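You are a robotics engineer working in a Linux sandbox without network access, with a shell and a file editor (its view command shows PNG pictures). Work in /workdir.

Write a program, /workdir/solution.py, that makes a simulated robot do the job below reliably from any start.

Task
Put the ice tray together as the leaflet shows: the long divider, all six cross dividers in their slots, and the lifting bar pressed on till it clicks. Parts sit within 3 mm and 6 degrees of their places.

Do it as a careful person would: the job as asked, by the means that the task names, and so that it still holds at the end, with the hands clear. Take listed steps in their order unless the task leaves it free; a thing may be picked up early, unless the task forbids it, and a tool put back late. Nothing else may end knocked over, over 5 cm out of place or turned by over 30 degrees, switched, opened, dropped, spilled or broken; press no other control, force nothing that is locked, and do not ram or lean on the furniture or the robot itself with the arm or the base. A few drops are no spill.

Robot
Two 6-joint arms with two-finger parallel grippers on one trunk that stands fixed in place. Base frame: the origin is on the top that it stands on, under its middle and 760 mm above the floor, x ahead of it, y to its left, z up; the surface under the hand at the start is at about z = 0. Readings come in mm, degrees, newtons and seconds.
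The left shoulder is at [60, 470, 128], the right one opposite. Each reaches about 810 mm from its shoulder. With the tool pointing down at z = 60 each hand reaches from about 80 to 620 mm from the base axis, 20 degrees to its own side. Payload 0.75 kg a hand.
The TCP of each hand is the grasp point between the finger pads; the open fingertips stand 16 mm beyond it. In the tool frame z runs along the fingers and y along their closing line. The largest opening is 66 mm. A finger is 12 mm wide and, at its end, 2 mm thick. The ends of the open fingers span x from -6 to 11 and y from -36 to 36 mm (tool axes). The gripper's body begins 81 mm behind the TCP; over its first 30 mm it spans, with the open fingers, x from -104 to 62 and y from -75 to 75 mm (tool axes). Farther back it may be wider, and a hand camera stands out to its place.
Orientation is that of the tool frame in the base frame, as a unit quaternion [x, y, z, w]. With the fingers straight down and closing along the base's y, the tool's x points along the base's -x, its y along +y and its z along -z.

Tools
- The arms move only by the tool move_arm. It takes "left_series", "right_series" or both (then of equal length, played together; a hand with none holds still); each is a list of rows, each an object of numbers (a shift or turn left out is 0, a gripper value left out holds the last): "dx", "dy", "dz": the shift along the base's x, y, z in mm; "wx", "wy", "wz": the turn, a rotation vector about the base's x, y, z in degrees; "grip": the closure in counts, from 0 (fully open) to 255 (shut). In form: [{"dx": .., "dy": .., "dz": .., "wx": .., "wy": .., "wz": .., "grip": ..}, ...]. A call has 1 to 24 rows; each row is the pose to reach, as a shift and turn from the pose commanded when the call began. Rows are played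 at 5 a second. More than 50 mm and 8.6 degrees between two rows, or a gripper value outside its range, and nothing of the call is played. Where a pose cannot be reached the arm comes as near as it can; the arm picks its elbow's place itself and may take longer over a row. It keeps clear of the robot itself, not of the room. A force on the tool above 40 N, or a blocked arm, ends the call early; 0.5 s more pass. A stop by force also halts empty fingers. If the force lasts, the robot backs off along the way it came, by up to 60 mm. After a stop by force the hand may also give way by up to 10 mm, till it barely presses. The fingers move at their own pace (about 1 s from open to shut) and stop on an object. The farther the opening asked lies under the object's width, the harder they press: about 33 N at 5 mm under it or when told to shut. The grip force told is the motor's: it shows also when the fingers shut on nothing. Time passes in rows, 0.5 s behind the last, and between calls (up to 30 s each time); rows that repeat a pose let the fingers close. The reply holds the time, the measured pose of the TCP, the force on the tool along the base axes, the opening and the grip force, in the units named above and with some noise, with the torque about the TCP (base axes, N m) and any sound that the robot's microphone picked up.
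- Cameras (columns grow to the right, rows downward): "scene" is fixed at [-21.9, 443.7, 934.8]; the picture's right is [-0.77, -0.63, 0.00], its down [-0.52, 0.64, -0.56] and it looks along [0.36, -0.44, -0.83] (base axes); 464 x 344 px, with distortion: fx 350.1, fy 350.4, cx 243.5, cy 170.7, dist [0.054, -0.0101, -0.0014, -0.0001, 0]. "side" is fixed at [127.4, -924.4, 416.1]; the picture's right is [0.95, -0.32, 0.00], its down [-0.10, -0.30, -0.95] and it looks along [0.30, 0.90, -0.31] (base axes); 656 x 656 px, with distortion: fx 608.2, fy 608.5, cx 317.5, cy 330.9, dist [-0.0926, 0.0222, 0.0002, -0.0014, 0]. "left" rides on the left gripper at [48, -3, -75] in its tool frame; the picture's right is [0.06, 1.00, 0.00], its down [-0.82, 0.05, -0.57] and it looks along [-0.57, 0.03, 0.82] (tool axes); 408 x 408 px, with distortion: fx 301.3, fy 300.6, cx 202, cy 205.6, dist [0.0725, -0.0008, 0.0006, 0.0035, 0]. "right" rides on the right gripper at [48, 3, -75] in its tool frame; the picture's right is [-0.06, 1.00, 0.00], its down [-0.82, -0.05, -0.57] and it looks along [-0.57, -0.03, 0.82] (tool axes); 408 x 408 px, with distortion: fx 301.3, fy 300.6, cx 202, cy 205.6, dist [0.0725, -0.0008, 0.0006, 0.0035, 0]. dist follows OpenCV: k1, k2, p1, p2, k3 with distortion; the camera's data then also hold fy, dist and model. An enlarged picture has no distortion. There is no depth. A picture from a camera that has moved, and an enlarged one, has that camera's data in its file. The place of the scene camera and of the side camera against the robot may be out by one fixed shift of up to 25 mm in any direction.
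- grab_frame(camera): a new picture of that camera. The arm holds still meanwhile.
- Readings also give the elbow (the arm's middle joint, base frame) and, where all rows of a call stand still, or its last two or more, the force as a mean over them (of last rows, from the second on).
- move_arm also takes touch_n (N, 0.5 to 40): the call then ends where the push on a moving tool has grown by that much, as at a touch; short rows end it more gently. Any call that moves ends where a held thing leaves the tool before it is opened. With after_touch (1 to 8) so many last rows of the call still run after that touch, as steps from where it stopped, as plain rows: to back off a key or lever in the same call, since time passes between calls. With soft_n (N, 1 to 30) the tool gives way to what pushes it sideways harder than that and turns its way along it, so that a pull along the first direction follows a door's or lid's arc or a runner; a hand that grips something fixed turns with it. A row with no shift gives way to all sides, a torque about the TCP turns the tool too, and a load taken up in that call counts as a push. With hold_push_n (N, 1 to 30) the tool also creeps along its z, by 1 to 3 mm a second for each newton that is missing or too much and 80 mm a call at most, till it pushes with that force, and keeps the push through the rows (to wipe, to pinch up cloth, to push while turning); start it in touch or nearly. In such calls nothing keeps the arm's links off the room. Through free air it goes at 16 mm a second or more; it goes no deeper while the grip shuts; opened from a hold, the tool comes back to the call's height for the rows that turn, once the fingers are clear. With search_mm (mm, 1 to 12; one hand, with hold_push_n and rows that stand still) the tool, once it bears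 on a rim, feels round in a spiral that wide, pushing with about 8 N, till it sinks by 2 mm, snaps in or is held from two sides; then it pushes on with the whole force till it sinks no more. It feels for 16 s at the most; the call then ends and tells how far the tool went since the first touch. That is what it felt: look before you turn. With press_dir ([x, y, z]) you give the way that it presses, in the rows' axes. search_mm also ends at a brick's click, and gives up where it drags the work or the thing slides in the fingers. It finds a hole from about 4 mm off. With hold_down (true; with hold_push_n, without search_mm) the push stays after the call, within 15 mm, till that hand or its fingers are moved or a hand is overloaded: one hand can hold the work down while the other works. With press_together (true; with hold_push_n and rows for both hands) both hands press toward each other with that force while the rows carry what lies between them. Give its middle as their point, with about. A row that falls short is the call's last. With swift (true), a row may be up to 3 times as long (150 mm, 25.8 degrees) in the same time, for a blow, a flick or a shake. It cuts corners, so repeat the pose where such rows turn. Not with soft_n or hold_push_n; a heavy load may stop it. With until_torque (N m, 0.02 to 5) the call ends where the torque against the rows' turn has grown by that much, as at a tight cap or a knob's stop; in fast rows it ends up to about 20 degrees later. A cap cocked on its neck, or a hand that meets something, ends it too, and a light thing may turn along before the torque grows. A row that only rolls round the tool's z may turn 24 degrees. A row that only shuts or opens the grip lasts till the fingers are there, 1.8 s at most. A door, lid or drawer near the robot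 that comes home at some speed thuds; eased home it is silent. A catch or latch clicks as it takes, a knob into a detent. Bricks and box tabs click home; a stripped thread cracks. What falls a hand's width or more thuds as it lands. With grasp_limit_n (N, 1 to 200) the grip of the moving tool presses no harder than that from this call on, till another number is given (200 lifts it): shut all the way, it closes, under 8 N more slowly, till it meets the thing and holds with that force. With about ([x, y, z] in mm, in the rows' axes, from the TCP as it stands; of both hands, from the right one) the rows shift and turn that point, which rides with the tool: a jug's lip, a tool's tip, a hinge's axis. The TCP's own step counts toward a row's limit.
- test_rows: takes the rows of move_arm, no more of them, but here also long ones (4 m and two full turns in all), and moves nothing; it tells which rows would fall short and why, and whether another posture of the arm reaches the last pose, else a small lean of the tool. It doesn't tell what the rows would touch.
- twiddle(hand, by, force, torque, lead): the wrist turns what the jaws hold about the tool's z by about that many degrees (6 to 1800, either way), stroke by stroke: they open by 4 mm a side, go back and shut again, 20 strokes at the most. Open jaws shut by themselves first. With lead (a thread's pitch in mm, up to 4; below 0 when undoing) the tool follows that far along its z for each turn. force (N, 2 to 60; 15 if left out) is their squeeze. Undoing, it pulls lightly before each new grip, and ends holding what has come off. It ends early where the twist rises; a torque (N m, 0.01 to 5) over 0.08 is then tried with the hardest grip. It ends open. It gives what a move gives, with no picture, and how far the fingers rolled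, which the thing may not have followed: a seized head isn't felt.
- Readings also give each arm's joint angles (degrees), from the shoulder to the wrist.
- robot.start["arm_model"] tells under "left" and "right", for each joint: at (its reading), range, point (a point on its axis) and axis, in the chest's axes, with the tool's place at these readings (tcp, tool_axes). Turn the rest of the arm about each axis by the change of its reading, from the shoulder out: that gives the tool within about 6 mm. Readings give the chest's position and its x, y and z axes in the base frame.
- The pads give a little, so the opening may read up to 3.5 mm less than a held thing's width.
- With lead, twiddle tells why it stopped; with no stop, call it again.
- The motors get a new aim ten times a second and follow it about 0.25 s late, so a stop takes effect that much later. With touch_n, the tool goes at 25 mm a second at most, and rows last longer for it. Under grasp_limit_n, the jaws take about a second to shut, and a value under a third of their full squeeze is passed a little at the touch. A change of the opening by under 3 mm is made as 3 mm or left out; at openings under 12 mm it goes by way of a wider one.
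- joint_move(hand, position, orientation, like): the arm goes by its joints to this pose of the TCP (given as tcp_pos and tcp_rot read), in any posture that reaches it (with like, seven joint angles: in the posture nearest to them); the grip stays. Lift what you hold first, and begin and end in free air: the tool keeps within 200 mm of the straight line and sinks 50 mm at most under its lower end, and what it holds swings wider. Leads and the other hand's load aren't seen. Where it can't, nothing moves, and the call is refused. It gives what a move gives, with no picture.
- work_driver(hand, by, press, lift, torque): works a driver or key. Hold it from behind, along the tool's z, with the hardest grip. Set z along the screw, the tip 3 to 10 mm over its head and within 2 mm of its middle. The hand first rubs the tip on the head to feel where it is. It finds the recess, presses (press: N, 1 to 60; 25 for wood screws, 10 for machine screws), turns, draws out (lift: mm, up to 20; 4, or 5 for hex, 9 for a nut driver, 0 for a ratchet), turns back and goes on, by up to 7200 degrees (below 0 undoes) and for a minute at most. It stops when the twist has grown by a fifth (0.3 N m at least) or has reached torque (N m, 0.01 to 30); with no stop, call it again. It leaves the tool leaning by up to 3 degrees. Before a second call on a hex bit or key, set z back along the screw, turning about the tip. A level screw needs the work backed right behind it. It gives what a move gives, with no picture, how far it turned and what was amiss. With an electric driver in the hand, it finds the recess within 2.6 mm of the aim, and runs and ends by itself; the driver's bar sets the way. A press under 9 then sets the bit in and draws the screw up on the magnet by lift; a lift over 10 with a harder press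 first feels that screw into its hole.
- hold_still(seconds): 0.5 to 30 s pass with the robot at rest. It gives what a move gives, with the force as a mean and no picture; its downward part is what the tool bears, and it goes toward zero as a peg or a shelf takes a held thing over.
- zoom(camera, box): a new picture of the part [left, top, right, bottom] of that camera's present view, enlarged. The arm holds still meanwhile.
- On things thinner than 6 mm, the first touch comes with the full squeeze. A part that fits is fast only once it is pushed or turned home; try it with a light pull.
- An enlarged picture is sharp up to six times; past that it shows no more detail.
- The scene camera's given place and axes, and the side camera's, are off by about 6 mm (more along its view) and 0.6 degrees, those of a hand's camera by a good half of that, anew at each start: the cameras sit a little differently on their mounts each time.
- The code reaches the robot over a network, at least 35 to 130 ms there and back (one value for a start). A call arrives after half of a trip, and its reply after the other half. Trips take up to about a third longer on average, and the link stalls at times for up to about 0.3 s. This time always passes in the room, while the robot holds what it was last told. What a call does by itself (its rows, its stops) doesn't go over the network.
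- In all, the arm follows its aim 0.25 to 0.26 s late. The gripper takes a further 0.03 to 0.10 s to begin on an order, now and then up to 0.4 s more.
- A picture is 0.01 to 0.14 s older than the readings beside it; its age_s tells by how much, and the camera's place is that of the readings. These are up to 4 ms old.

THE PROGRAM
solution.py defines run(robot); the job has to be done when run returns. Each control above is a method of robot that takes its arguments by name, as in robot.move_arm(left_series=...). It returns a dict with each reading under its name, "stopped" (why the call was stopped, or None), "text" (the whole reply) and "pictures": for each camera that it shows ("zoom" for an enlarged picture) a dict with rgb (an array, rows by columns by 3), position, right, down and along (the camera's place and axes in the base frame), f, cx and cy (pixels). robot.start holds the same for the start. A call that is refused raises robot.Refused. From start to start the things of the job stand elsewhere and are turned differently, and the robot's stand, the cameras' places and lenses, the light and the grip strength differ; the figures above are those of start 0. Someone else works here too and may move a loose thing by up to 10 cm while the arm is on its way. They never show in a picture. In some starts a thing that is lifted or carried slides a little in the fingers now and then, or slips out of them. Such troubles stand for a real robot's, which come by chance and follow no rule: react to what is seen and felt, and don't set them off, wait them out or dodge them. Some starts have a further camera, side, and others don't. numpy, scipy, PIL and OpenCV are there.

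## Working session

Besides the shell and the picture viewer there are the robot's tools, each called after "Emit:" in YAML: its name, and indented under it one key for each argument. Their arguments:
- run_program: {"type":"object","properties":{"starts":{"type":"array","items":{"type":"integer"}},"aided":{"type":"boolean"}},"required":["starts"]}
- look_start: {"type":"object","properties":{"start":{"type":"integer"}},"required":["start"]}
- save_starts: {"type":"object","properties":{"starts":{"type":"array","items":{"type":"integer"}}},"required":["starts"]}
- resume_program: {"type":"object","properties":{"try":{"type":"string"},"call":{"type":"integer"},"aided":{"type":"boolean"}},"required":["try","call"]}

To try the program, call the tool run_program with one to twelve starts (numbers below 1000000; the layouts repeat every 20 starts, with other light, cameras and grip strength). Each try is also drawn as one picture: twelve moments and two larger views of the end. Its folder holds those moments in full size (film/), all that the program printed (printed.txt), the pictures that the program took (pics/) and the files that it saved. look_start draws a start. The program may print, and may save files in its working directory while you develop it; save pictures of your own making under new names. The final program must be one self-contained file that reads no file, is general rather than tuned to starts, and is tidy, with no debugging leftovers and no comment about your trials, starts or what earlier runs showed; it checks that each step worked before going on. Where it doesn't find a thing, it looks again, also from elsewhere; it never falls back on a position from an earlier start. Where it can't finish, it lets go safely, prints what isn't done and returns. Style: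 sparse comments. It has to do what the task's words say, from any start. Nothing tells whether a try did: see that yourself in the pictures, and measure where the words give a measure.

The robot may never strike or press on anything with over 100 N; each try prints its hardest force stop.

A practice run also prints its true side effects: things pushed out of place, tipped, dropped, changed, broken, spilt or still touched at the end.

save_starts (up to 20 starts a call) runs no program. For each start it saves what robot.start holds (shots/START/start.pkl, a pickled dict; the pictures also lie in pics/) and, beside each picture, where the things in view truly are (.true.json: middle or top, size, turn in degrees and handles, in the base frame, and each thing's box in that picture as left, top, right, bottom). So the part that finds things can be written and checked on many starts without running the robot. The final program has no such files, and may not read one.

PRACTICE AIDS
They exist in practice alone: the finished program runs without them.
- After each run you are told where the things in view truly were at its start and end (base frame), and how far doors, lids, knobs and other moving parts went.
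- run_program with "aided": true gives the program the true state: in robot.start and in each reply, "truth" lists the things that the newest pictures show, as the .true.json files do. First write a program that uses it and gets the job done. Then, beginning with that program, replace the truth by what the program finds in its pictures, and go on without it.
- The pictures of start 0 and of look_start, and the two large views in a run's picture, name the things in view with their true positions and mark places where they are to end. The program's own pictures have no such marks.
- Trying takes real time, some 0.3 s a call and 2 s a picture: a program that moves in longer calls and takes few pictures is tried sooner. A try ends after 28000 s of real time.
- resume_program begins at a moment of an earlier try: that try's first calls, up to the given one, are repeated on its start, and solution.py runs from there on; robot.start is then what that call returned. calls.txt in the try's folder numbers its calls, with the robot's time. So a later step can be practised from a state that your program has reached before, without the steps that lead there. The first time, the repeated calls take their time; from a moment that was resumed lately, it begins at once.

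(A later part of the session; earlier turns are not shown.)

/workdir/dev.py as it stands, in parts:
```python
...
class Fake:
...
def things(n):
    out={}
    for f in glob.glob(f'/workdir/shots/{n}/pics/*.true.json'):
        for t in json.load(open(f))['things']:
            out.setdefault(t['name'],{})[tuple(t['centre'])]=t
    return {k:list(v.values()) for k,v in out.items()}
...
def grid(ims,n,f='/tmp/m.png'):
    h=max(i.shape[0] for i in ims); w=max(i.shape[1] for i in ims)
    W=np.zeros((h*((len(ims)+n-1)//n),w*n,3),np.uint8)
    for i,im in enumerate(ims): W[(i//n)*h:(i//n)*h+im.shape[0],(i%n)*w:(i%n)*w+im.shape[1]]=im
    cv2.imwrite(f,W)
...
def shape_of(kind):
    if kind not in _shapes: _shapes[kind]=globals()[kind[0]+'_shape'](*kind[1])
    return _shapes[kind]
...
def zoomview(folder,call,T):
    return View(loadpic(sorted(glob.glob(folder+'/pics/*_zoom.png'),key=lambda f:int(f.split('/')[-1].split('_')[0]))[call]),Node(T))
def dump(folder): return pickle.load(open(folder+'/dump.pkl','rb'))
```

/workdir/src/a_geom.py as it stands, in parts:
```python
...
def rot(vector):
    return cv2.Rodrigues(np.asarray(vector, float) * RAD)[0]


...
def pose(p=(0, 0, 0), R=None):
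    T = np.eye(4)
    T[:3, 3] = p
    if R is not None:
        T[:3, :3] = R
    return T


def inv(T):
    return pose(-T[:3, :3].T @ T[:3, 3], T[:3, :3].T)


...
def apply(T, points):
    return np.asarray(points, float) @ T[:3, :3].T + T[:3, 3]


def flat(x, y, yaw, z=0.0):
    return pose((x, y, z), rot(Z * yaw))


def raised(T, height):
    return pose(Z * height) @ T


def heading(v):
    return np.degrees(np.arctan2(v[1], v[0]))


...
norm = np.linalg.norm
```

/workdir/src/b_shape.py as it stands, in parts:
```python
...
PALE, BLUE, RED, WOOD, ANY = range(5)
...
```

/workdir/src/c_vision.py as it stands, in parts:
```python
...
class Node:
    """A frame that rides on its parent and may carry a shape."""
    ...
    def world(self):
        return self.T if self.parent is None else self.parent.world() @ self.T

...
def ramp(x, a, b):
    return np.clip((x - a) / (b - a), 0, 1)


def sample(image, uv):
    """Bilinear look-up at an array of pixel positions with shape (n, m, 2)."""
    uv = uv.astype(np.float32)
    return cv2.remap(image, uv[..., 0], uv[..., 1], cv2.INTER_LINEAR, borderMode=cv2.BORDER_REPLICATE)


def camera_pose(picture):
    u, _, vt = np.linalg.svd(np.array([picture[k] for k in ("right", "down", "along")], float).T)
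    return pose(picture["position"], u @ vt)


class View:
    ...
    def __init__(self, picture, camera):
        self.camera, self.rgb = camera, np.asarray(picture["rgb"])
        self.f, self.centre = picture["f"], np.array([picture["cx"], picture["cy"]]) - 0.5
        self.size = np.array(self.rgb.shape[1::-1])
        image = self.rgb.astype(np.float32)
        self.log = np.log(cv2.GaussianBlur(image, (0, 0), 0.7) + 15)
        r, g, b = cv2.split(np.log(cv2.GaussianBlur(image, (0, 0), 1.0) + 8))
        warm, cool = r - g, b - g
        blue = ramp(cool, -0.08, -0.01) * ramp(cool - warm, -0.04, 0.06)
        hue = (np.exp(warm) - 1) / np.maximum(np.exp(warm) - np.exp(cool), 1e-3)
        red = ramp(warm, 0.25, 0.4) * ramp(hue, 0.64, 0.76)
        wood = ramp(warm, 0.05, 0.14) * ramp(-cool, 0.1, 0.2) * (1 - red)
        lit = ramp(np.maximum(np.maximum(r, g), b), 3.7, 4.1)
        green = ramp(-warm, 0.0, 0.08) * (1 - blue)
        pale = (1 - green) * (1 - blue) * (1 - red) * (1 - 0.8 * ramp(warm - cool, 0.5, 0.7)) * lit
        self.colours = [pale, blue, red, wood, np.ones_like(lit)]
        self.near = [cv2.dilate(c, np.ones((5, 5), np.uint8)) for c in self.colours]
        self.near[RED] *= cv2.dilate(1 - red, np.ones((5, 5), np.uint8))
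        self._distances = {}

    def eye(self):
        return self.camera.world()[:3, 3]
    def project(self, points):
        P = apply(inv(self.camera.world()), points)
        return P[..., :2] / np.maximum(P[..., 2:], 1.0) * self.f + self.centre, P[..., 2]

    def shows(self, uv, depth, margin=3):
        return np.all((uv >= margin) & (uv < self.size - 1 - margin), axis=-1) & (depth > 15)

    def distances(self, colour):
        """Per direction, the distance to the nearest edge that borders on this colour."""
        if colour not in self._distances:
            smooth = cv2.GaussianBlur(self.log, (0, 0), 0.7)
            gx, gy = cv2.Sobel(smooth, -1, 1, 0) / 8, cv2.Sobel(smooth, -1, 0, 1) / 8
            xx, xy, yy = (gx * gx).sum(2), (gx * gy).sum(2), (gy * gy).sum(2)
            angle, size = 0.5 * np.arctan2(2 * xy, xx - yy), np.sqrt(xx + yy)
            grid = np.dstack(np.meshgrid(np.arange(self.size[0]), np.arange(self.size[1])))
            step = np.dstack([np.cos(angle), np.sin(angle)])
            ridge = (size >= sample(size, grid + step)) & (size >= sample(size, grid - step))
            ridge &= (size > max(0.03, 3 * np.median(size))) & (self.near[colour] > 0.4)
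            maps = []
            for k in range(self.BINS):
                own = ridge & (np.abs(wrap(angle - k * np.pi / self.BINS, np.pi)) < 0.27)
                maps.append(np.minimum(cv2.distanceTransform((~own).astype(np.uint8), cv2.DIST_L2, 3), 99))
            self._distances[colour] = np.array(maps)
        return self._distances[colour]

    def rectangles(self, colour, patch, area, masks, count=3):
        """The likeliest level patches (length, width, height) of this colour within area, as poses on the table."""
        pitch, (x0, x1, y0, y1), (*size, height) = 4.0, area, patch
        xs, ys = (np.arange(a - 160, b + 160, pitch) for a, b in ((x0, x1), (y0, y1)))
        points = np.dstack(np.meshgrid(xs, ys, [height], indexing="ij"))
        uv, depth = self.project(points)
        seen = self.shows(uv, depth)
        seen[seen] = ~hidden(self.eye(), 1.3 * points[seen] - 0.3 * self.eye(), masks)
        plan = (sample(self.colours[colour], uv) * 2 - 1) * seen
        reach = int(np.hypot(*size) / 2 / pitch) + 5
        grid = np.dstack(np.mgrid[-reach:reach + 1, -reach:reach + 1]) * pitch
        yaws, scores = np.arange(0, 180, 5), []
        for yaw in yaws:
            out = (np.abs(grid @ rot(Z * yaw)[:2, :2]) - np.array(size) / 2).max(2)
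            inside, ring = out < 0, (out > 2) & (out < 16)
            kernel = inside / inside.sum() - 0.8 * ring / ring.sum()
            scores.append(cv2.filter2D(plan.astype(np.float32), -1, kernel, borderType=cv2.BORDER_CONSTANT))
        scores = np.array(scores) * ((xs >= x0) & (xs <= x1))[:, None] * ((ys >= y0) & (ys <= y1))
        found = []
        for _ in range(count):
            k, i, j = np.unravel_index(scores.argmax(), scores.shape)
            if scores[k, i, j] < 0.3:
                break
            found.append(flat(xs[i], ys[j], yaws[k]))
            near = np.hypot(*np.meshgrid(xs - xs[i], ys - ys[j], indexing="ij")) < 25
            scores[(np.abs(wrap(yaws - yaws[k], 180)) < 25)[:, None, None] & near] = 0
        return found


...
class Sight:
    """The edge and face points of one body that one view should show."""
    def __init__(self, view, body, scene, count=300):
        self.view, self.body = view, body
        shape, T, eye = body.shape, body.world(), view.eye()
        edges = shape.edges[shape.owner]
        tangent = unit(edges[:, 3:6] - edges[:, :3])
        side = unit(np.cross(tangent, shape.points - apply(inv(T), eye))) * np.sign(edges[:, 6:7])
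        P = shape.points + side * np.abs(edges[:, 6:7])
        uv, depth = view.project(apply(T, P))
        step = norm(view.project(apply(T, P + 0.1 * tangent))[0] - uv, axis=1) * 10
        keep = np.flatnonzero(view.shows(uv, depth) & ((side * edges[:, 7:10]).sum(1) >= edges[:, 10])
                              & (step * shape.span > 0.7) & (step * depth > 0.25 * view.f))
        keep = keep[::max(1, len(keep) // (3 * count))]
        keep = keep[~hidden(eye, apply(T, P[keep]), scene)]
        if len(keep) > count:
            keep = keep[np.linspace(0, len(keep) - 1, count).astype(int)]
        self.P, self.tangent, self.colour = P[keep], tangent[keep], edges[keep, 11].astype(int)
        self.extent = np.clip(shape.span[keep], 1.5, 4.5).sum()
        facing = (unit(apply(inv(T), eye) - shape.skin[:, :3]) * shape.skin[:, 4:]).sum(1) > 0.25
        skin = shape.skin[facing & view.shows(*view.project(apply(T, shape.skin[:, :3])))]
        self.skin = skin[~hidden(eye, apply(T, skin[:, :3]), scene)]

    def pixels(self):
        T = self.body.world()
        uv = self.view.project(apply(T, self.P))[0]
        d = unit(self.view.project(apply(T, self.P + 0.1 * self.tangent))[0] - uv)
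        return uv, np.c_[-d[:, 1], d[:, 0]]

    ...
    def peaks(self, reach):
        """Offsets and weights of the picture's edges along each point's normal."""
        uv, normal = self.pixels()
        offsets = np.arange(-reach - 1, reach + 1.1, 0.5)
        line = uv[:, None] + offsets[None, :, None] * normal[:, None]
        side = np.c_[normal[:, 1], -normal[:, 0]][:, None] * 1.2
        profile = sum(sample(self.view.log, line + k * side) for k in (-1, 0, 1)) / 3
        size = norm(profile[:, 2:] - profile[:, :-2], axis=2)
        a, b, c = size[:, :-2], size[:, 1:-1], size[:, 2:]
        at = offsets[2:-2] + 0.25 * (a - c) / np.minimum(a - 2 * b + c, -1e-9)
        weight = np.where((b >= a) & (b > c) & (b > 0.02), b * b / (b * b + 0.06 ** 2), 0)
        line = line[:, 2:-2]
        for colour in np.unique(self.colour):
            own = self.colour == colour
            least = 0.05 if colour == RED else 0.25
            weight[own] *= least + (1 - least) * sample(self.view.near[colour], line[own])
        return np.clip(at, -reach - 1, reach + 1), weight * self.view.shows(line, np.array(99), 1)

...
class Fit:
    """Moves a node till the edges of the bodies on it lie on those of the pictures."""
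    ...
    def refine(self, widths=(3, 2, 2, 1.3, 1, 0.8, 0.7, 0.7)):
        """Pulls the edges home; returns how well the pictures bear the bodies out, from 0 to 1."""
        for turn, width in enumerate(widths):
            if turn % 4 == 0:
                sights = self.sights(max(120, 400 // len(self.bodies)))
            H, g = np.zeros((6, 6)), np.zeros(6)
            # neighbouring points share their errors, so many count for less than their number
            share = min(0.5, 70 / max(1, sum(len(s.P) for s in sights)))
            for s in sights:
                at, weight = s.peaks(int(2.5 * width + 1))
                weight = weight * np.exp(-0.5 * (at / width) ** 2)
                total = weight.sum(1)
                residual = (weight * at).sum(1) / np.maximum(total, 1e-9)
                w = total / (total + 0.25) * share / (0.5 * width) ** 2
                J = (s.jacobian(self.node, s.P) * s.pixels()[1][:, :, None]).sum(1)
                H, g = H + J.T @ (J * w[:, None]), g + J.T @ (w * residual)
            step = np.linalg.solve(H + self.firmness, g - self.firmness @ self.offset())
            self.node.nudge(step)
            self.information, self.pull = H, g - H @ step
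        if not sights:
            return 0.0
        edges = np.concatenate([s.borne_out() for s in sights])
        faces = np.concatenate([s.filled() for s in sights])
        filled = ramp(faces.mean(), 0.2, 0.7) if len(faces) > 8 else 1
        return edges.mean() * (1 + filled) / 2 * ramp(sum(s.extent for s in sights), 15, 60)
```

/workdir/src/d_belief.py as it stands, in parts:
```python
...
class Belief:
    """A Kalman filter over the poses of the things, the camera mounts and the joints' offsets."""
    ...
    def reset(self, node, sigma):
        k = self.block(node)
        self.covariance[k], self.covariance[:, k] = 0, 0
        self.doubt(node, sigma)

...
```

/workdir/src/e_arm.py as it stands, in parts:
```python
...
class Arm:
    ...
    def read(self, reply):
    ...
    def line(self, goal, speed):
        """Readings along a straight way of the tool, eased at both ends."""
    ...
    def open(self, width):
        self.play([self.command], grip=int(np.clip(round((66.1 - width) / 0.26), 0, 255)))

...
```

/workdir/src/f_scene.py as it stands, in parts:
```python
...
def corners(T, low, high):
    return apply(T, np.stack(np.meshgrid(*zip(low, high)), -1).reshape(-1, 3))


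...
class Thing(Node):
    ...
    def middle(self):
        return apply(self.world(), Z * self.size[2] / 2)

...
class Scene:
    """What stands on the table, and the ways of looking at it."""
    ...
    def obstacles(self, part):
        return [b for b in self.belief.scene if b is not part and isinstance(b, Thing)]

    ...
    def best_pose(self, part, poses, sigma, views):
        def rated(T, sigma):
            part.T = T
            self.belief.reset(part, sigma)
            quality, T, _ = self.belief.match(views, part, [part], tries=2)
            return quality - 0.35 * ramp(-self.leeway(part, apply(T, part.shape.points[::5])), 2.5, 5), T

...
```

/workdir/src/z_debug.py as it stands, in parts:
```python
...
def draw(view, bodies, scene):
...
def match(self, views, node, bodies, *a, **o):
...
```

View /tmp/m.png

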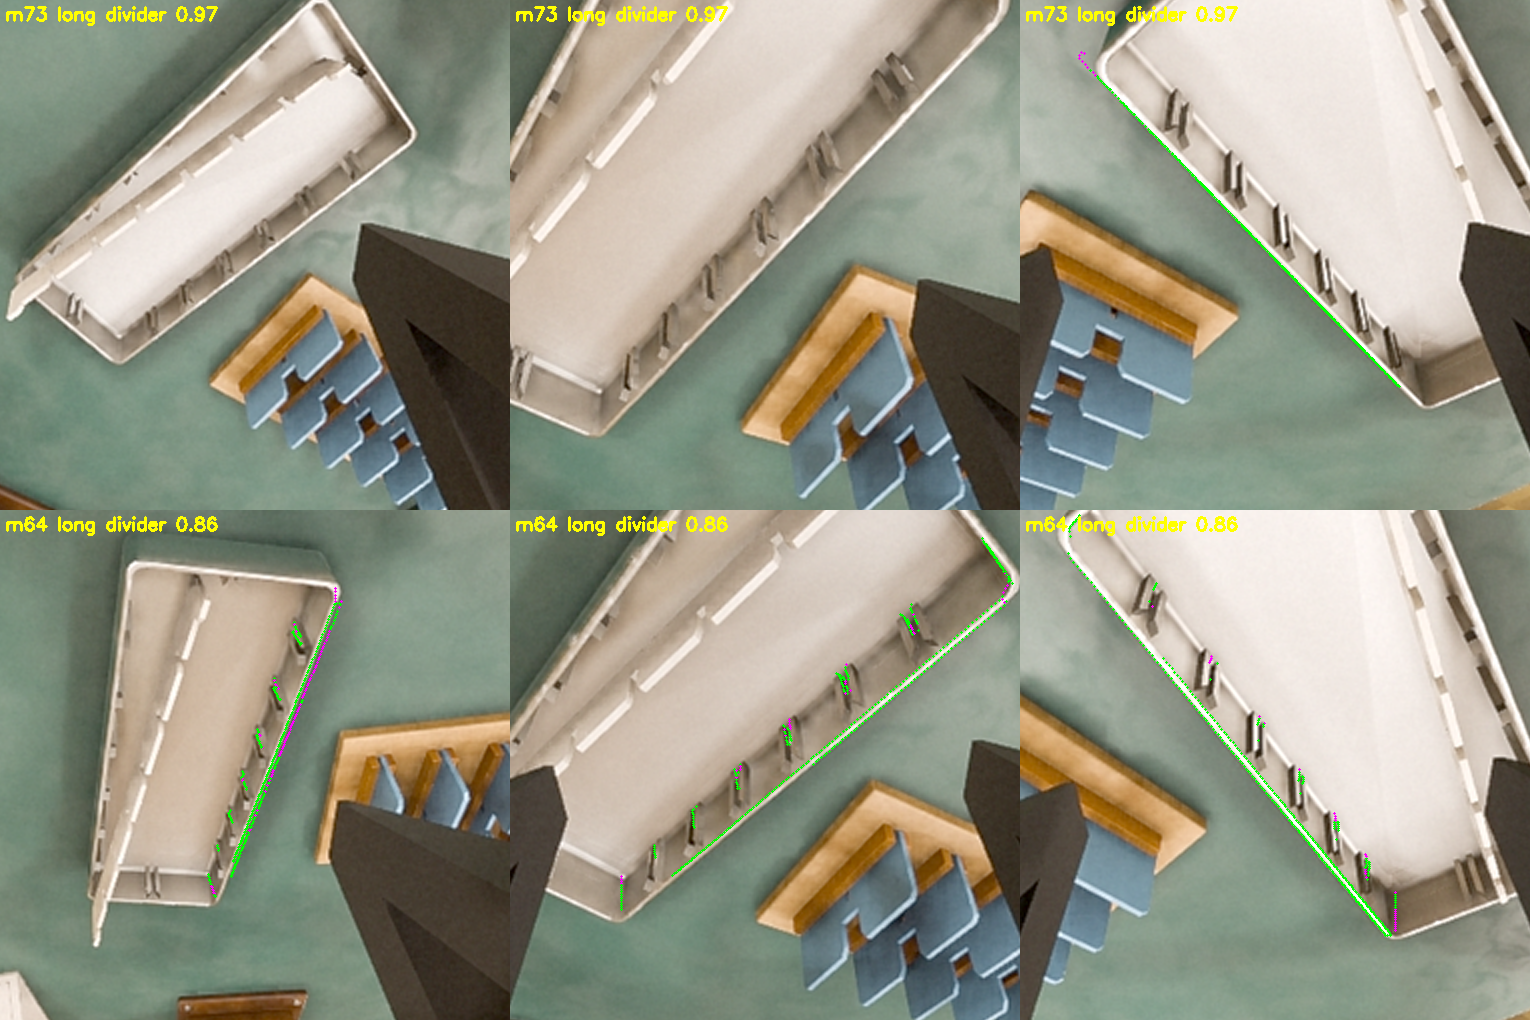

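```bash
cd /workdir && for r in runs/01[5-9]_* runs/02[0-2]_*; do echo "$r: $(grep -h 'STOPPED\|TROUBLE' $r/log.txt 2>/dev/null | cut -c1-170 | head -3 | tr '\n' '|')"; done
```

```text
runs/015_start17: 
runs/016_start21: 
runs/016_start22: 
runs/016_start23: 
runs/016_start25: 
runs/016_start26: 
runs/016_start27: 
runs/016_start29: 
runs/016_start30: 
runs/016_start32: 
runs/016_start36: 
runs/017_start1: [106 158.1] STOPPED move_arm stopped in row 2 (right hand): the force on the tool passed its limit at 49 N (the readings are from after the stop); the commanded pose is n|
runs/017_start16: 
runs/018_start11: 
runs/018_start13: 
runs/018_start14: 
runs/018_start21: 
runs/018_start22: 
runs/018_start24: 
runs/018_start3: 
runs/018_start30: 
runs/018_start32: 
runs/018_start38: 
runs/018_start39: 
runs/018_start9: 
runs/019_start40: 
runs/019_start41: 
runs/019_start42: 
runs/019_start59: 
runs/020_start40: 
runs/020_start41: [327 485.3] TROUBLE the lifting bar is not where it was|[348 527.0] TROUBLE the lifting bar is not where it was|[368 568.9] TROUBLE the lifting bar is not where it was|
runs/021_start42: 
runs/021_start43: [386 553.4] TROUBLE the lifting bar caught on its way in|[414 598.7] TROUBLE the lifting bar caught on its way in|[438 640.7] TROUBLE the lifting bar caught on its way in|
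runs/021_start49: [372 591.2] TROUBLE the lifting bar did not go home|
runs/021_start50: [375 518.0] TROUBLE the lifting bar did not go home|
runs/021_start52: 
runs/021_start53: 
runs/021_start56: 
runs/021_start58: [403 602.2] TROUBLE the lifting bar did not go home|[434 655.3] TROUBLE the lifting bar did not go home|
runs/021_start59: 
runs/021_start61: 
runs/022_start43: 
runs/022_start44: [ 55  77.4] STOPPED move_arm stopped in row 1 (right hand): the held thing left the tool; the commanded pose is now the measured one|[ 55  77.4] TROUBLE the right arm was stopped (stopped in row 1 (right hand): the held thing left the tool; the commanded pose is now the measured one)|
runs/022_start45: 
runs/022_start46: [345 528.3] TROUBLE the lifting bar caught on its way in|
runs/022_start47: 
runs/022_start48: [ 72  98.4] TROUBLE the long divider caught on its way in|
runs/022_start49: 
runs/022_start58: 
```

```bash
cd /workdir && grep -v '^\[.*\] m[0-9]' runs/022_start44/log.txt | cut -c1-200 | sed -n 5,40p; echo; grep -h "in hand\|error" runs/02[12]_*/log.txt | python3 -c "
import sys,re
import numpy as np
L=[]
for l in sys.stdin:
    m=re.findall(r'\[([^\]]*)\]',l)
    v=np.array(m[-1].split(),float)
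    if len(v)==6: L.append(v)
L=np.array(L); print(len(L), np.percentile(np.abs(L),[50,90,99,100],axis=0).round(1))"
```

```text
[ 15  22.5] > slide_tray 
[ 30  44.8] gap 2.7 3 33.0
[ 31  47.3] behind [-0.9 -0.1  0. ] [ 1.9  4.8 -1.9]
[ 37  55.0] > pick long divider
[ 37  55.0] grasp ('right', 0, array([-3.2,  0. , 33. ]), 8.8, array([ 35.,   5., 122.,  -3.,  53., -56.])) ('right', 0, array([ 3.2,  0. , 33. ]), 8.8, array([ 34.,   4., 123.,  -3.,  53., 123.]))
[ 49  71.3] at grasp [ 0.5  0.8 -0.8  0.1 -0.2  0.2]
[ 51  73.4] gap 1.9 3.0 32.5
[ 54  76.3] in hand [ 0.8 -1.1  3.3  0.5  2.3  0.4]
[ 54  76.3] > insert long divider
[ 55  77.4] STOPPED move_arm stopped in row 1 (right hand): the held thing left the tool; the commanded pose is now the measured one
[ 55  77.4] TROUBLE the right arm was stopped (stopped in row 1 (right hand): the held thing left the tool; the commanded pose is now the measured one)
[ 55  77.4] > withdraw
[ 59  83.0] > recover long divider 
[ 60  83.0] > locate long divider
[ 67  98.2] inspect [np.float64(0.78), np.float64(0.7), np.float64(0.64)] (array([ 334.2, -299.1,    9.4]), array([-0.2,  0. , 10. ]))
[ 67  98.2] > pick long divider
[ 67  98.2] grasp ('right', 0, array([ 3.2,  0. , 33. ]), 8.0, array([ 35.,   3., 124.,  -4.,  51., 124.])) ('right', 0, array([-3.2,  0. , 33. ]), 8.0, array([ 36.,   3., 123.,  -4.,  51., -55.]))
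[ 79 120.8] at grasp [ 0.2  0.7 -0.9  0.1  0.1  0.1]
[ 81 123.2] gap 1.9 3.0 33.0
[ 84 126.1] in hand [-2.9  0.2  5.8 -0.9  2.9 -0.5]
[ 84 126.1] > insert long divider
[ 90 135.5] error [ 3.9  0.9 43.9  1.4 -6.1  0.8] [ 5.8 -0.2 -7.7 -0.2 -3.2 -0.2]
[ 97 144.4] error [ 0.8  0.7 37.4  0.3 -0.4  0.1] [ 6.5 -0.3 -8.6  0.  -3.4 -0.1]
[101 153.1] error [-0.  -0.2 18.1 -0.7  0.2  0.1] [ 6.7 -0.9 -8.8 -1.  -3.4 -0. ]
[104 157.3] error [-1.  -0.3  0.2 -0.2 -0.   0. ] [ 6.8 -1.  -8.6 -1.1 -3.6  0. ]
[104 157.3] > release long divider
[109 163.6] seated (True, array([-0.4,  0.3, -0.2,  1. , -0.3,  0. ]))
[109 163.6] > pick cross divider 1
[109 163.6] grasp ('left', 0, array([16. , -0. , 41.7]), 13.4, array([ 51.,  15., 105.,  -2.,  63.,  48.])) ('left', 0, array([-16. ,   0. ,  41.7]), 13.4, array([  48.,   18.,  100.,   -2.,   65., -1
[123 187.9] at grasp [ 1.2 -0.1  0.4  0.2  0.2 -0. ]
[125 190.0] gap 2.3 3.0 33.2
[128 193.0] in hand [-1.  -0.2  0.8 -0.4 -0.1  0.2]
[128 193.0] > insert cross divider 1
[135 204.7] error [ 4.7 -2.  57.5  0.2 -0.5  0.3] [-0.9 -0.1  0.8 -0.1 -0.2  0.2]
[142 212.0] error [-0.1  0.1 39.   0.3  0.3 -0. ] [-1.2 -0.1  0.5 -0.1  0.1  0.2]
[146 219.9] error [-0.2  0.3 17.2 -0.1  0.7 -0.3] [-1.9 -0.1  0.2 -0.2  0.7  0.3]

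865 [[ 0.7  0.2  1.7  0.2  0.3  0.1]
 [ 2.5  1.1 40.9  0.8  1.5  0.3]
 [ 7.2  3.  57.7  4.   4.3  1.1]
 [15.3  5.8 61.6  6.4  9.   3.4]]
```

```bash
cd /workdir && python3 - <<'E'
exec(open('dev.py').read())
import os
for n in sorted(map(int,os.listdir('shots')))[:20]:
    t=things(n)
    s=[]
    for k,v in t.items():
        for x in v:
            if 'divider' in k: continue
            s.append(f"{k[:14]}({x['centre'][0]:.0f},{x['centre'][1]:.0f},{x['centre'][2]:.0f}|{'x'.join(str(int(a)) for a in x.get('size',[]))})")
    print(n,' '.join(s))
E
```

```text
0 ice tray(314,22,18|246x102x36) lifting bar(274,-290,34|216x12x36) crisper box(475,606,86|200x400x170) nutcracker lev(667,462,200|) coffee mill cr(650,36,237|) drying board(304,-291,11|260x120x22) nutcracker(527,462,29|90x345x58)
1 ice tray(270,-20,18|246x102x36) lifting bar(232,-356,11|216x12x36) coffee mill cr(650,-14,237|) drying board(308,-310,11|260x120x22) ice tray leafl(632,-336,133|420x193x265) nutcracker lev(667,412,200|)
2 ice tray(309,-7,18|246x102x36) lifting bar(226,-276,12|216x12x36) nutcracker lev(667,412,200|) crisper box(475,556,86|200x400x170) drying board(308,-310,11|260x120x22) nutcracker(527,412,29|90x345x58) coffee mill cr(650,-14,237|)
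3 ice tray(341,-41,18|246x102x36) lifting bar(231,-361,12|216x12x36) coffee mill cr(650,-14,237|) drying board(303,-314,11|260x120x22) nutcracker(527,412,29|90x345x58) nutcracker lev(667,412,200|) ice tray leafl(646,-271,133|420x193x265) crisper box(475,556,86|200x400x170)
4 ice tray(331,-7,18|246x102x36) lifting bar(271,-295,34|216x12x36) coffee mill cr(650,-14,237|) drying board(301,-294,11|260x120x22) ice tray leafl(634,-233,133|420x193x265) nutcracker lev(667,412,200|) crisper box(475,556,86|200x400x170) nutcracker(527,412,29|90x345x58)
5 ice tray(339,-9,18|246x102x36) lifting bar(278,-310,34|216x12x36) coffee mill cr(650,-14,237|) drying board(308,-310,11|260x120x22) nutcracker lev(667,412,200|) nutcracker(527,412,29|90x345x58)
6 ice tray(342,77,18|246x102x36) lifting bar(278,-260,34|216x12x36) drying board(308,-260,11|260x120x22) crisper box(475,606,86|200x400x170) nutcracker(527,462,29|90x345x58) nutcracker lev(667,462,200|) ice tray leafl(656,-203,133|420x193x265)
7 ice tray(341,-30,18|246x102x36) lifting bar(270,-294,34|216x12x36) coffee mill cr(650,-14,237|) drying board(300,-294,11|260x120x22) nutcracker(527,412,29|90x345x58) nutcracker lev(667,412,200|) crisper box(475,556,86|200x400x170) ice tray leafl(634,-319,133|420x193x265)
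8 ice tray(338,-49,18|246x102x36) lifting bar(270,-320,34|216x12x36) drying board(300,-322,11|260x120x22) coffee mill cr(650,-14,237|) ice tray leafl(639,-283,133|420x193x265) nutcracker lev(667,412,200|) crisper box(475,556,86|200x400x170) nutcracker(527,412,29|90x345x58)
9 ice tray(258,-20,18|246x102x36) lifting bar(316,-328,13|216x12x36) coffee mill cr(600,-14,237|) nutcracker lev(617,412,200|) nutcracker(477,412,29|90x345x58) crisper box(493,572,86|200x400x170) drying board(246,-313,11|260x120x22) ice tray leafl(599,-308,133|420x193x265)
10 ice tray(350,-46,18|246x102x36) lifting bar(306,-348,22|216x12x36) drying board(303,-359,11|260x120x22) nutcracker lev(667,412,200|) coffee mill cr(650,-14,237|) nutcracker(527,412,29|90x345x58) crisper box(475,556,86|200x400x170) ice tray leafl(619,-335,133|420x193x265)
11 ice tray(327,18,18|246x102x36) lifting bar(282,-388,28|216x12x36) coffee mill cr(650,-14,237|) drying board(298,-332,11|260x120x22) nutcracker lev(667,412,200|)
12 ice tray(320,-33,18|246x102x36) lifting bar(250,-381,16|216x12x36) drying board(308,-310,11|260x120x22) coffee mill cr(650,-14,237|) nutcracker lev(667,412,200|) nutcracker(527,412,29|90x345x58) crisper box(475,556,86|200x400x170) ice tray leafl(623,-285,133|420x193x265)
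13 ice tray(333,-20,18|246x102x36) lifting bar(377,-364,13|216x12x36) drying board(308,-310,11|260x120x22) coffee mill cr(650,-14,237|) ice tray leafl(628,-355,133|420x193x265) nutcracker lev(667,412,200|)
14 ice tray(334,9,18|246x102x36) lifting bar(263,-359,28|216x12x36) nutcracker(527,412,29|90x345x58) coffee mill cr(650,-14,237|) nutcracker lev(667,412,200|) drying board(308,-310,11|260x120x22) crisper box(475,556,86|200x400x170)
15 ice tray(333,-2,18|246x102x36) lifting bar(275,-314,34|216x12x36) drying board(305,-314,11|260x120x22) coffee mill cr(650,-14,237|) nutcracker lev(667,412,200|) nutcracker(527,412,29|90x345x58) ice tray leafl(621,-333,133|420x193x265) crisper box(475,556,86|200x400x170)
16 ice tray(337,-15,18|246x102x36) lifting bar(300,-300,16|216x12x36) drying board(299,-286,11|260x120x22) coffee mill cr(650,-14,237|) nutcracker lev(667,412,200|)
17 ice tray(341,-11,18|246x102x36) lifting bar(269,-312,34|216x12x36) drying board(299,-311,11|260x120x22) coffee mill cr(650,-14,237|) nutcracker lev(667,412,200|) ice tray leafl(624,-281,133|420x193x265)
18 ice tray(316,0,18|246x102x36) lifting bar(225,-285,12|216x12x36) nutcracker lev(667,412,200|) crisper box(475,556,86|200x400x170) nutcracker(527,412,29|90x345x58) drying board(301,-293,11|260x120x22) coffee mill cr(650,-14,237|)
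19 ice tray(291,-47,18|246x102x36) lifting bar(188,-371,12|216x12x36) coffee mill cr(600,-14,237|) nutcracker lev(617,412,200|) nutcracker(477,412,29|90x345x58) drying board(258,-310,11|260x120x22) ice tray leafl(583,-310,133|420x193x265) crisper box(493,573,86|200x400x170)
```

View /workdir/runs/025_start54/pics/000_scene.png

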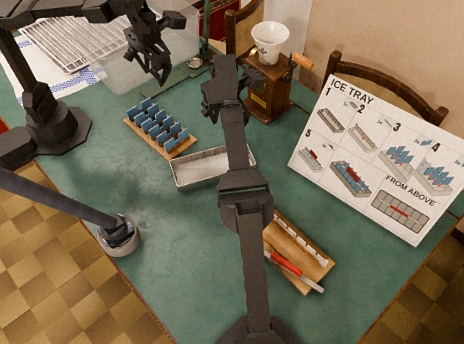

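```bash
cd /workdir && mkdir -p old/src_025 && cp src/*.py old/src_025/ && python3 - <<'E'
import re
p='src/c_vision.py'; s=open(p).read()
s=s.replace('''def camera_pose(picture):''','''def doubled(angle):
    """A direction without its sign, as a vector."""
    return np.stack([np.cos(2 * angle), np.sin(2 * angle)], -1)


def camera_pose(picture):''')
s=s.replace('''        self._distances = {}

    def eye(self):''','''        self.known, self._distances = np.zeros((*lit.shape, 2), np.float32), {}

    def eye(self):''')
s=s.replace('''    def distances(self, colour):
''','''    def discount(self, bodies, scene):
        """Marks the edges of these bodies, so that they are not taken for those of another."""
        self._distances = {}
        for body in bodies:
            for p, (u, v) in zip(*Sight(self, body, scene, 3000).pixels()):
                ends = np.round(p + np.outer([3, -3], [v, -u])).astype(int).tolist()
                cv2.line(self.known, *ends, doubled(np.arctan2(v, u)).tolist(), 3)

    def distances(self, colour):
''')
s=s.replace('''(self.near[colour] > 0.4)
''','''(self.near[colour] > 0.4)
            ridge &= (self.known * doubled(angle)).sum(2) < 0.9
''')
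s=s.replace('''    def rectangles(self, colour, patch, area, masks, count=3):
        """The likeliest level patches (length, width, height) of this colour within area, as poses on the table."""''','''    def rectangles(self, image, patch, area, masks, count=3):
        """The likeliest level patches (length, width, height) of a map within area, as poses on the table."""''')
s=s.replace("plan = (sample(self.colours[colour], uv) * 2 - 1) * seen","plan = (sample(image, uv) * 2 - 1) * seen")
s=s.replace('''        line = line[:, 2:-2]
''','''        line = line[:, 2:-2]
        weight *= (sample(self.view.known, line) * doubled(np.arctan2(normal[:, 1:], normal[:, :1]))).sum(2) < 0.9
''')
open(p,'w').write(s)
E
cat > t9.py <<'E'
import sys
exec(open('dev.py').read())
class Sc(Scene):
    def __init__(s): s.belief=Belief()
def rebuild(folder,d):
    sc=Sc(); real=Scene(Fake(0))
    kinds={'tray':real.tray,'rack':real.rack,'board':real.board,'long':real.long,'bar':real.bar,'cross':real.crosses[0]}
    import copy
    part=None
    for kind,T,rides,own in d['scene']:
        if kind[0] in kinds:
            n=copy.copy(kinds[kind[0]]); n.parent=None; n.T=T
            if own: part=n; continue
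            setattr(sc,kind[0],n)
        else: n=Node(T,None,shape_of(kind))
        sc.belief.scene.append(n)
    views=[zoomview(folder,c,T) for c,T in d['views']]
    return sc,part,views
E
cat > t10.py <<'E'
exec(open('t9.py').read())
folder='runs/025_start54'; D={d['n']:d for d in dump(folder)}
sc,part,views=rebuild(folder,D[40])
ims=[]
for v in views:
    t=time.time(); v.discount(sc.obstacles(part),sc.belief.scene); print(time.time()-t)
    im=v.rgb[...,::-1].copy(); im[norm(v.known,axis=2)>0]=im[norm(v.known,axis=2)>0]*.5+np.array([120,0,0]); im[v.distances(PALE).min(0)==0]=(0,0,255); ims.append(cv2.resize(im,None,fx=1.25,fy=1.25))
grid(ims,3)
E
python3 t10.py
```

```text
0.18924236297607422
0.17916417121887207
0.19781088829040527
```

View /tmp/m.png

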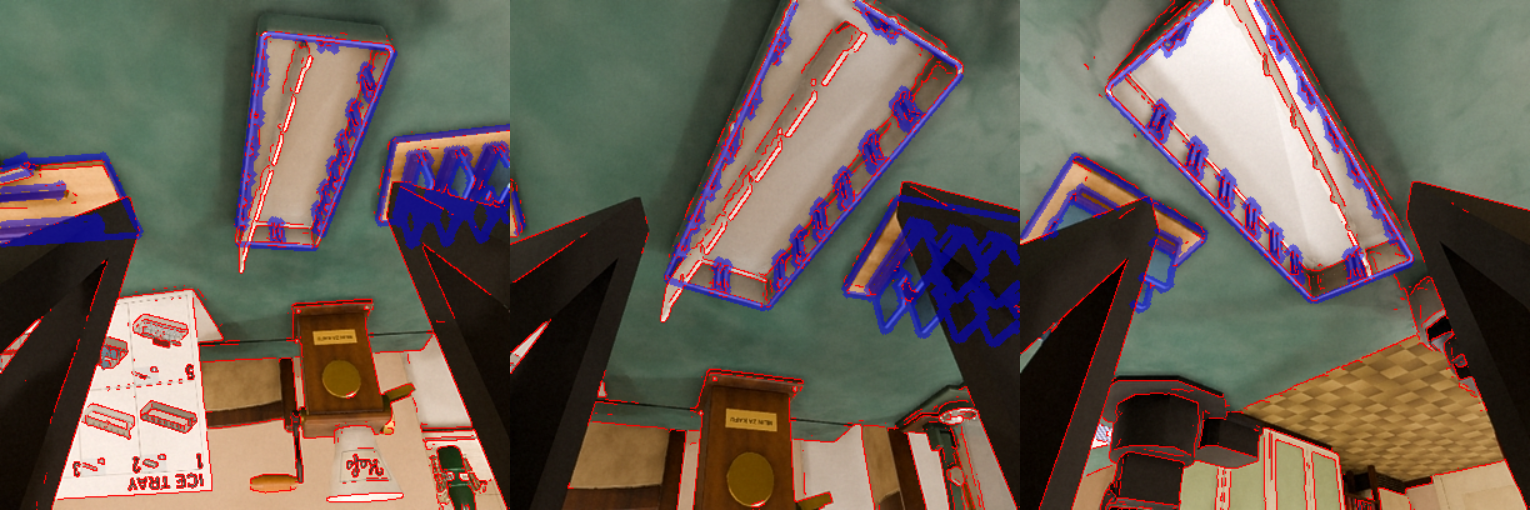

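```bash
cd /workdir && python3 - <<'E'
p='src/c_vision.py'; s=open(p).read()
s=s.replace("self.known, self._distances = np.zeros((*lit.shape, 2), np.float32), {}","self.known, self.screens, self._distances = np.zeros((*lit.shape, 2), np.float32), [], {}")
s=s.replace("doubled(np.arctan2(v, u)).tolist(), 3)","doubled(np.arctan2(v, u)).tolist(), 4)")
s=s.replace('''        self.view, self.body = view, body
        shape, T, eye''','''        self.view, self.body, scene = view, body, scene + view.screens
        shape, T, eye''')
open(p,'w').write(s)
p='src/f_scene.py'; s=open(p).read()
s=s.replace('''        def rated(T, sigma):
            part.T = T
            self.belief.reset(part, sigma)
            quality, T, _ = self.belief.match(views, part, [part], tries=2)
''','''        def rated(T, sigma):
            trial = Node(T, shape=part.shape, name=part.name)
            quality, T, _ = Fit.best(views, trial, [trial], self.belief.scene, np.diag(np.square(sigma)))
''') if 0 else s
open(p,'w').write(s)
E
cat > t10.py <<'E'
exec(open('t9.py').read())
folder='runs/025_start54'; D={d['n']:d for d in dump(folder)}
sc,part,views=rebuild(folder,D[40])
def log(*a): print(*a)
ims=[]
for v in views: v.discount(sc.obstacles(part),sc.belief.scene)
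v=views[0]
c=sc.tray.middle()
for r in (3,5,8):
  for w in (20,34):
    img=(v.distances(PALE).min(0)<r).astype(np.float32)
    P=v.rectangles(img,(239,w,25),(c[0]-60,c[0]+60,c[1]-60,c[1]+60),[],3)
    print(r,w,[(p[:2,3],round(heading(p[:3,0]))) for p in P])
img=(v.distances(PALE).min(0)<5).astype(np.float32)
P=v.rectangles(img,(239,30,25),(c[0]-60,c[0]+60,c[1]-60,c[1]+60),[],2)
for patch in P:
    poses=[raised(patch, 25) @ pose(R=rot(X * roll)) @ pose(-Z * 0.55 * part.size[2]) for roll in (0, 70, -70, 110, -110)]
    t=time.time(); q,T=sc.best_pose(part,poses,[6, 7, 7, 10, 8, 3],views); print(time.time()-t)
    part.T=T
    ims+=[draw(v,[part],sc.belief.scene,k=1.25) for v in views]
grid(ims,3)
E
python3 t10.py
```

```text
3 20 [(array([288.1,  59.8]), 170), (array([260.1,  63.8]), 170), (array([316.1,  55.8]), 170)]
3 34 [(array([284.1,  59.8]), 170), (array([256.1,  63.8]), 170), (array([312.1, -28.2]), 165)]
5 20 [(array([256.1,  67.8]), 170), (array([288.1,  63.8]), 170), (array([312.1,  55.8]), 170)]
5 34 [(array([288.1,  59.8]), 170), (array([260.1,  63.8]), 170), (array([316.1,  55.8]), 170)]
8 20 [(array([256.1,  71.8]), 175), (array([244.1, -28.2]), 170), (array([296.1,  63.8]), 175)]
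8 34 [(array([296.1,  59.8]), 170), (array([256.1,  67.8]), 170), (array([228.1,  71.8]), 170)]
inspect [0.43, 0.35, 0.27, 0.33, 0.26, 0.12, 0.48, 0.52, 0.35] (array([291.2,  76.6,   1.7]), array([-0.7, -3.5,  9.3]))
9.80613398551941
inspect [0.16, 0.35, 0.59, 0.66, 0.35, 0.59, 0.6, 0.3, 0.59] (array([263.9,  50.8,  37.1]), array([ 0.7,  7.1, -7. ]))
8.828860998153687
```

View /tmp/m.png

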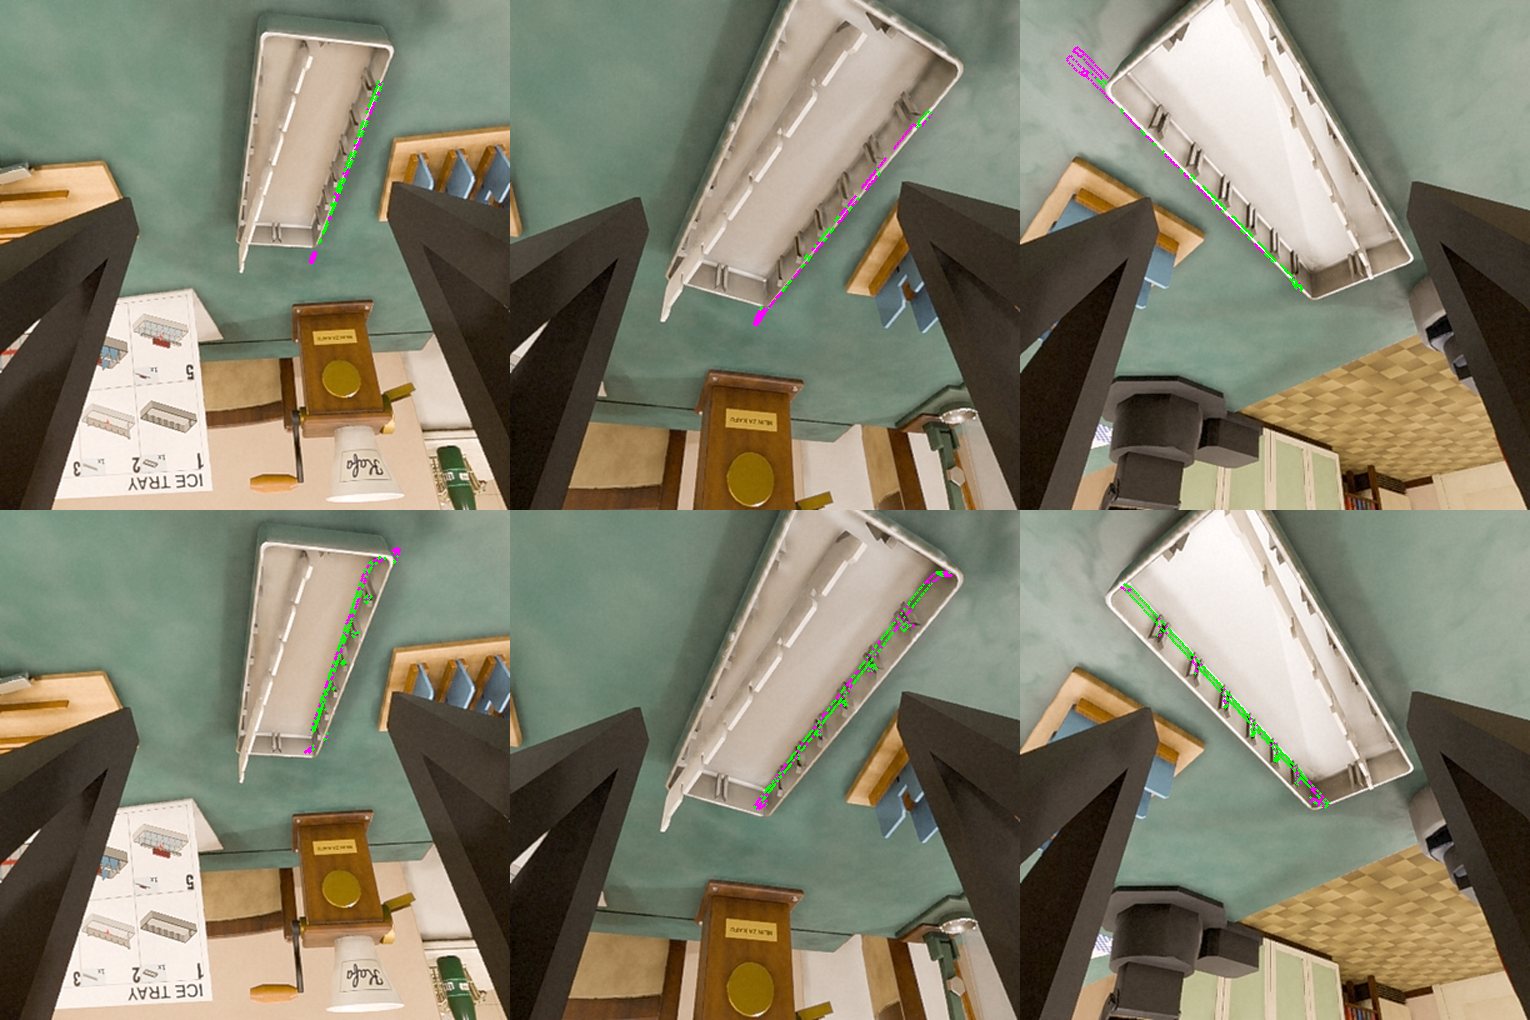

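```bash
cd /workdir && cp old/src_025/c_vision.py src/c_vision.py && python3 - <<'E'
p='src/c_vision.py'; s=open(p).read()
s=s.replace('''        self._distances = {}

    def eye(self):''','''        self.clear, self._distances = np.ones(lit.shape, np.uint8), {}

    def eye(self):''')
s=s.replace('''        return np.all((uv >= margin) & (uv < self.size - 1 - margin), axis=-1) & (depth > 15)
''','''        ij = np.clip(uv + 0.5, 0, self.size - 1).astype(int)
        inside = np.all((uv >= margin) & (uv < self.size - 1 - margin), axis=-1) & (depth > 15)
        return inside & (self.clear[ij[..., 1], ij[..., 0]] > 0)

    def blank(self, points):
        """Leaves out what lies within the outline of these points."""
        uv, depth = self.project(points)
        if depth.min() > 5:
            cv2.fillConvexPoly(self.clear, cv2.convexHull(uv.round().astype(np.int32)), 0)
            self._distances = {}
''')
s=s.replace('''(self.near[colour] > 0.4)
''','''(self.near[colour] > 0.4) & (self.clear > 0)
''')
s=s.replace('''    def rectangles(self, colour, patch, area, masks, count=3):
        """The likeliest level patches (length, width, height) of this colour within area, as poses on the table."""''','''    def rectangles(self, image, patch, area, masks, count=3):
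        """The likeliest level patches (length, width, height) of a map within area, as poses on the table."""''')
s=s.replace("plan = (sample(self.colours[colour], uv) * 2 - 1) * seen","plan = (sample(image, uv) * 2 - 1) * seen")
s=s.replace("ramp(sum(s.extent for s in sights), 15, 60)","ramp(sum(s.extent for s in sights) / len(self.views), 15, 60)")
open(p,'w').write(s)
E
cat > t10.py <<'E'
exec(open('t9.py').read())
folder='runs/025_start54'; D={d['n']:d for d in dump(folder)}
sc,part,views=rebuild(folder,D[40])
def log(*a): print(*a)
ims=[]
F=[b for b in sc.belief.scene if len(b.shape.edges)==8]
print([(f.T[:3,3]) for f in F])
cam=views[-1].camera.T
F=sorted(F,key=lambda f:norm(f.T[:3,3]-cam[:3,3]))[:2]
for v in views:
    for k,(l,w) in enumerate([(123,49.6),(51,121.8)]*2):
        v.blank(corners(sc.tray.world()@flat(0,0,90*k),(-l,w-5,0),(l,w+3,38)))
    for f in F: v.blank(apply(v.camera.T@inv(cam)@f.T,f.shape.points))
v=views[0]
c=sc.tray.middle()
for r in (3,5,8):
  for w in (20,34):
    img=(v.distances(PALE).min(0)<r).astype(np.float32)
    P=v.rectangles(img,(239,w,25),(c[0]-60,c[0]+60,c[1]-60,c[1]+60),[],3)
    print(r,w,[(p[:2,3],round(heading(p[:3,0]))) for p in P])
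img=(v.distances(PALE).min(0)<5).astype(np.float32)
P=v.rectangles(img,(239,30,25),(c[0]-60,c[0]+60,c[1]-60,c[1]+60),[],2)
for patch in P:
    poses=[raised(patch, 25) @ pose(R=rot(X * roll)) @ pose(-Z * 0.55 * part.size[2]) for roll in (0, 70, -70, 110, -110)]
    t=time.time(); q,T=sc.best_pose(part,poses,[10, 7, 7, 10, 8, 3],views); print(time.time()-t)
    part.T=T
    for v in views:
        im=draw(v,[part],sc.belief.scene,k=1.25); im[cv2.resize(v.clear,im.shape[:2])==0]//=2; ims.append(im)
grid(ims,3)
E
python3 t10.py
```

```text
[array([167.6, 240.1, 235.8]), array([110.1, 207.9, 235.3]), array([317.4, -71.3, 196.5]), array([360.1, -21.1, 196.6])]
3 20 [(array([308.1, -20.2]), 165), (array([248.1,  -4.2]), 165), (array([280.1, -12.2]), 165)]
3 34 [(array([312.1, -28.2]), 165), (array([284.1, -20.2]), 165), (array([236.1,  -8.2]), 165)]
5 20 [(array([240.1,  -0.2]), 165), (array([316.1, -20.2]), 165), (array([268.1,  -8.2]), 165)]
5 34 [(array([316.1, -28.2]), 165), (array([244.1,  -8.2]), 165), (array([292.1, -20.2]), 165)]
8 20 [(array([248.1,  -0.2]), 165), (array([224.1,   7.8]), 165), (array([272.1,  -8.2]), 165)]
8 34 [(array([244.1,  -4.2]), 165), (array([316.1, -24.2]), 165), (array([288.1, -16.2]), 165)]
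inspect [0.62, 0.37, 0.49, 0.09, 0.37, 0.68, 0.74, 0.71, 0.71] (array([258.9, -11.9,  57.6]), array([ 1.6,  1.4, -9.8]))
6.5964837074279785
inspect [0.24, 0.42, 0.18, 0.5, 0.45, 0.59, 0.59, 0.63, 0.66] (array([246.8,  -7.2,  51.4]), array([ 0.2,  2.2, -9.8]))
6.767993688583374
```

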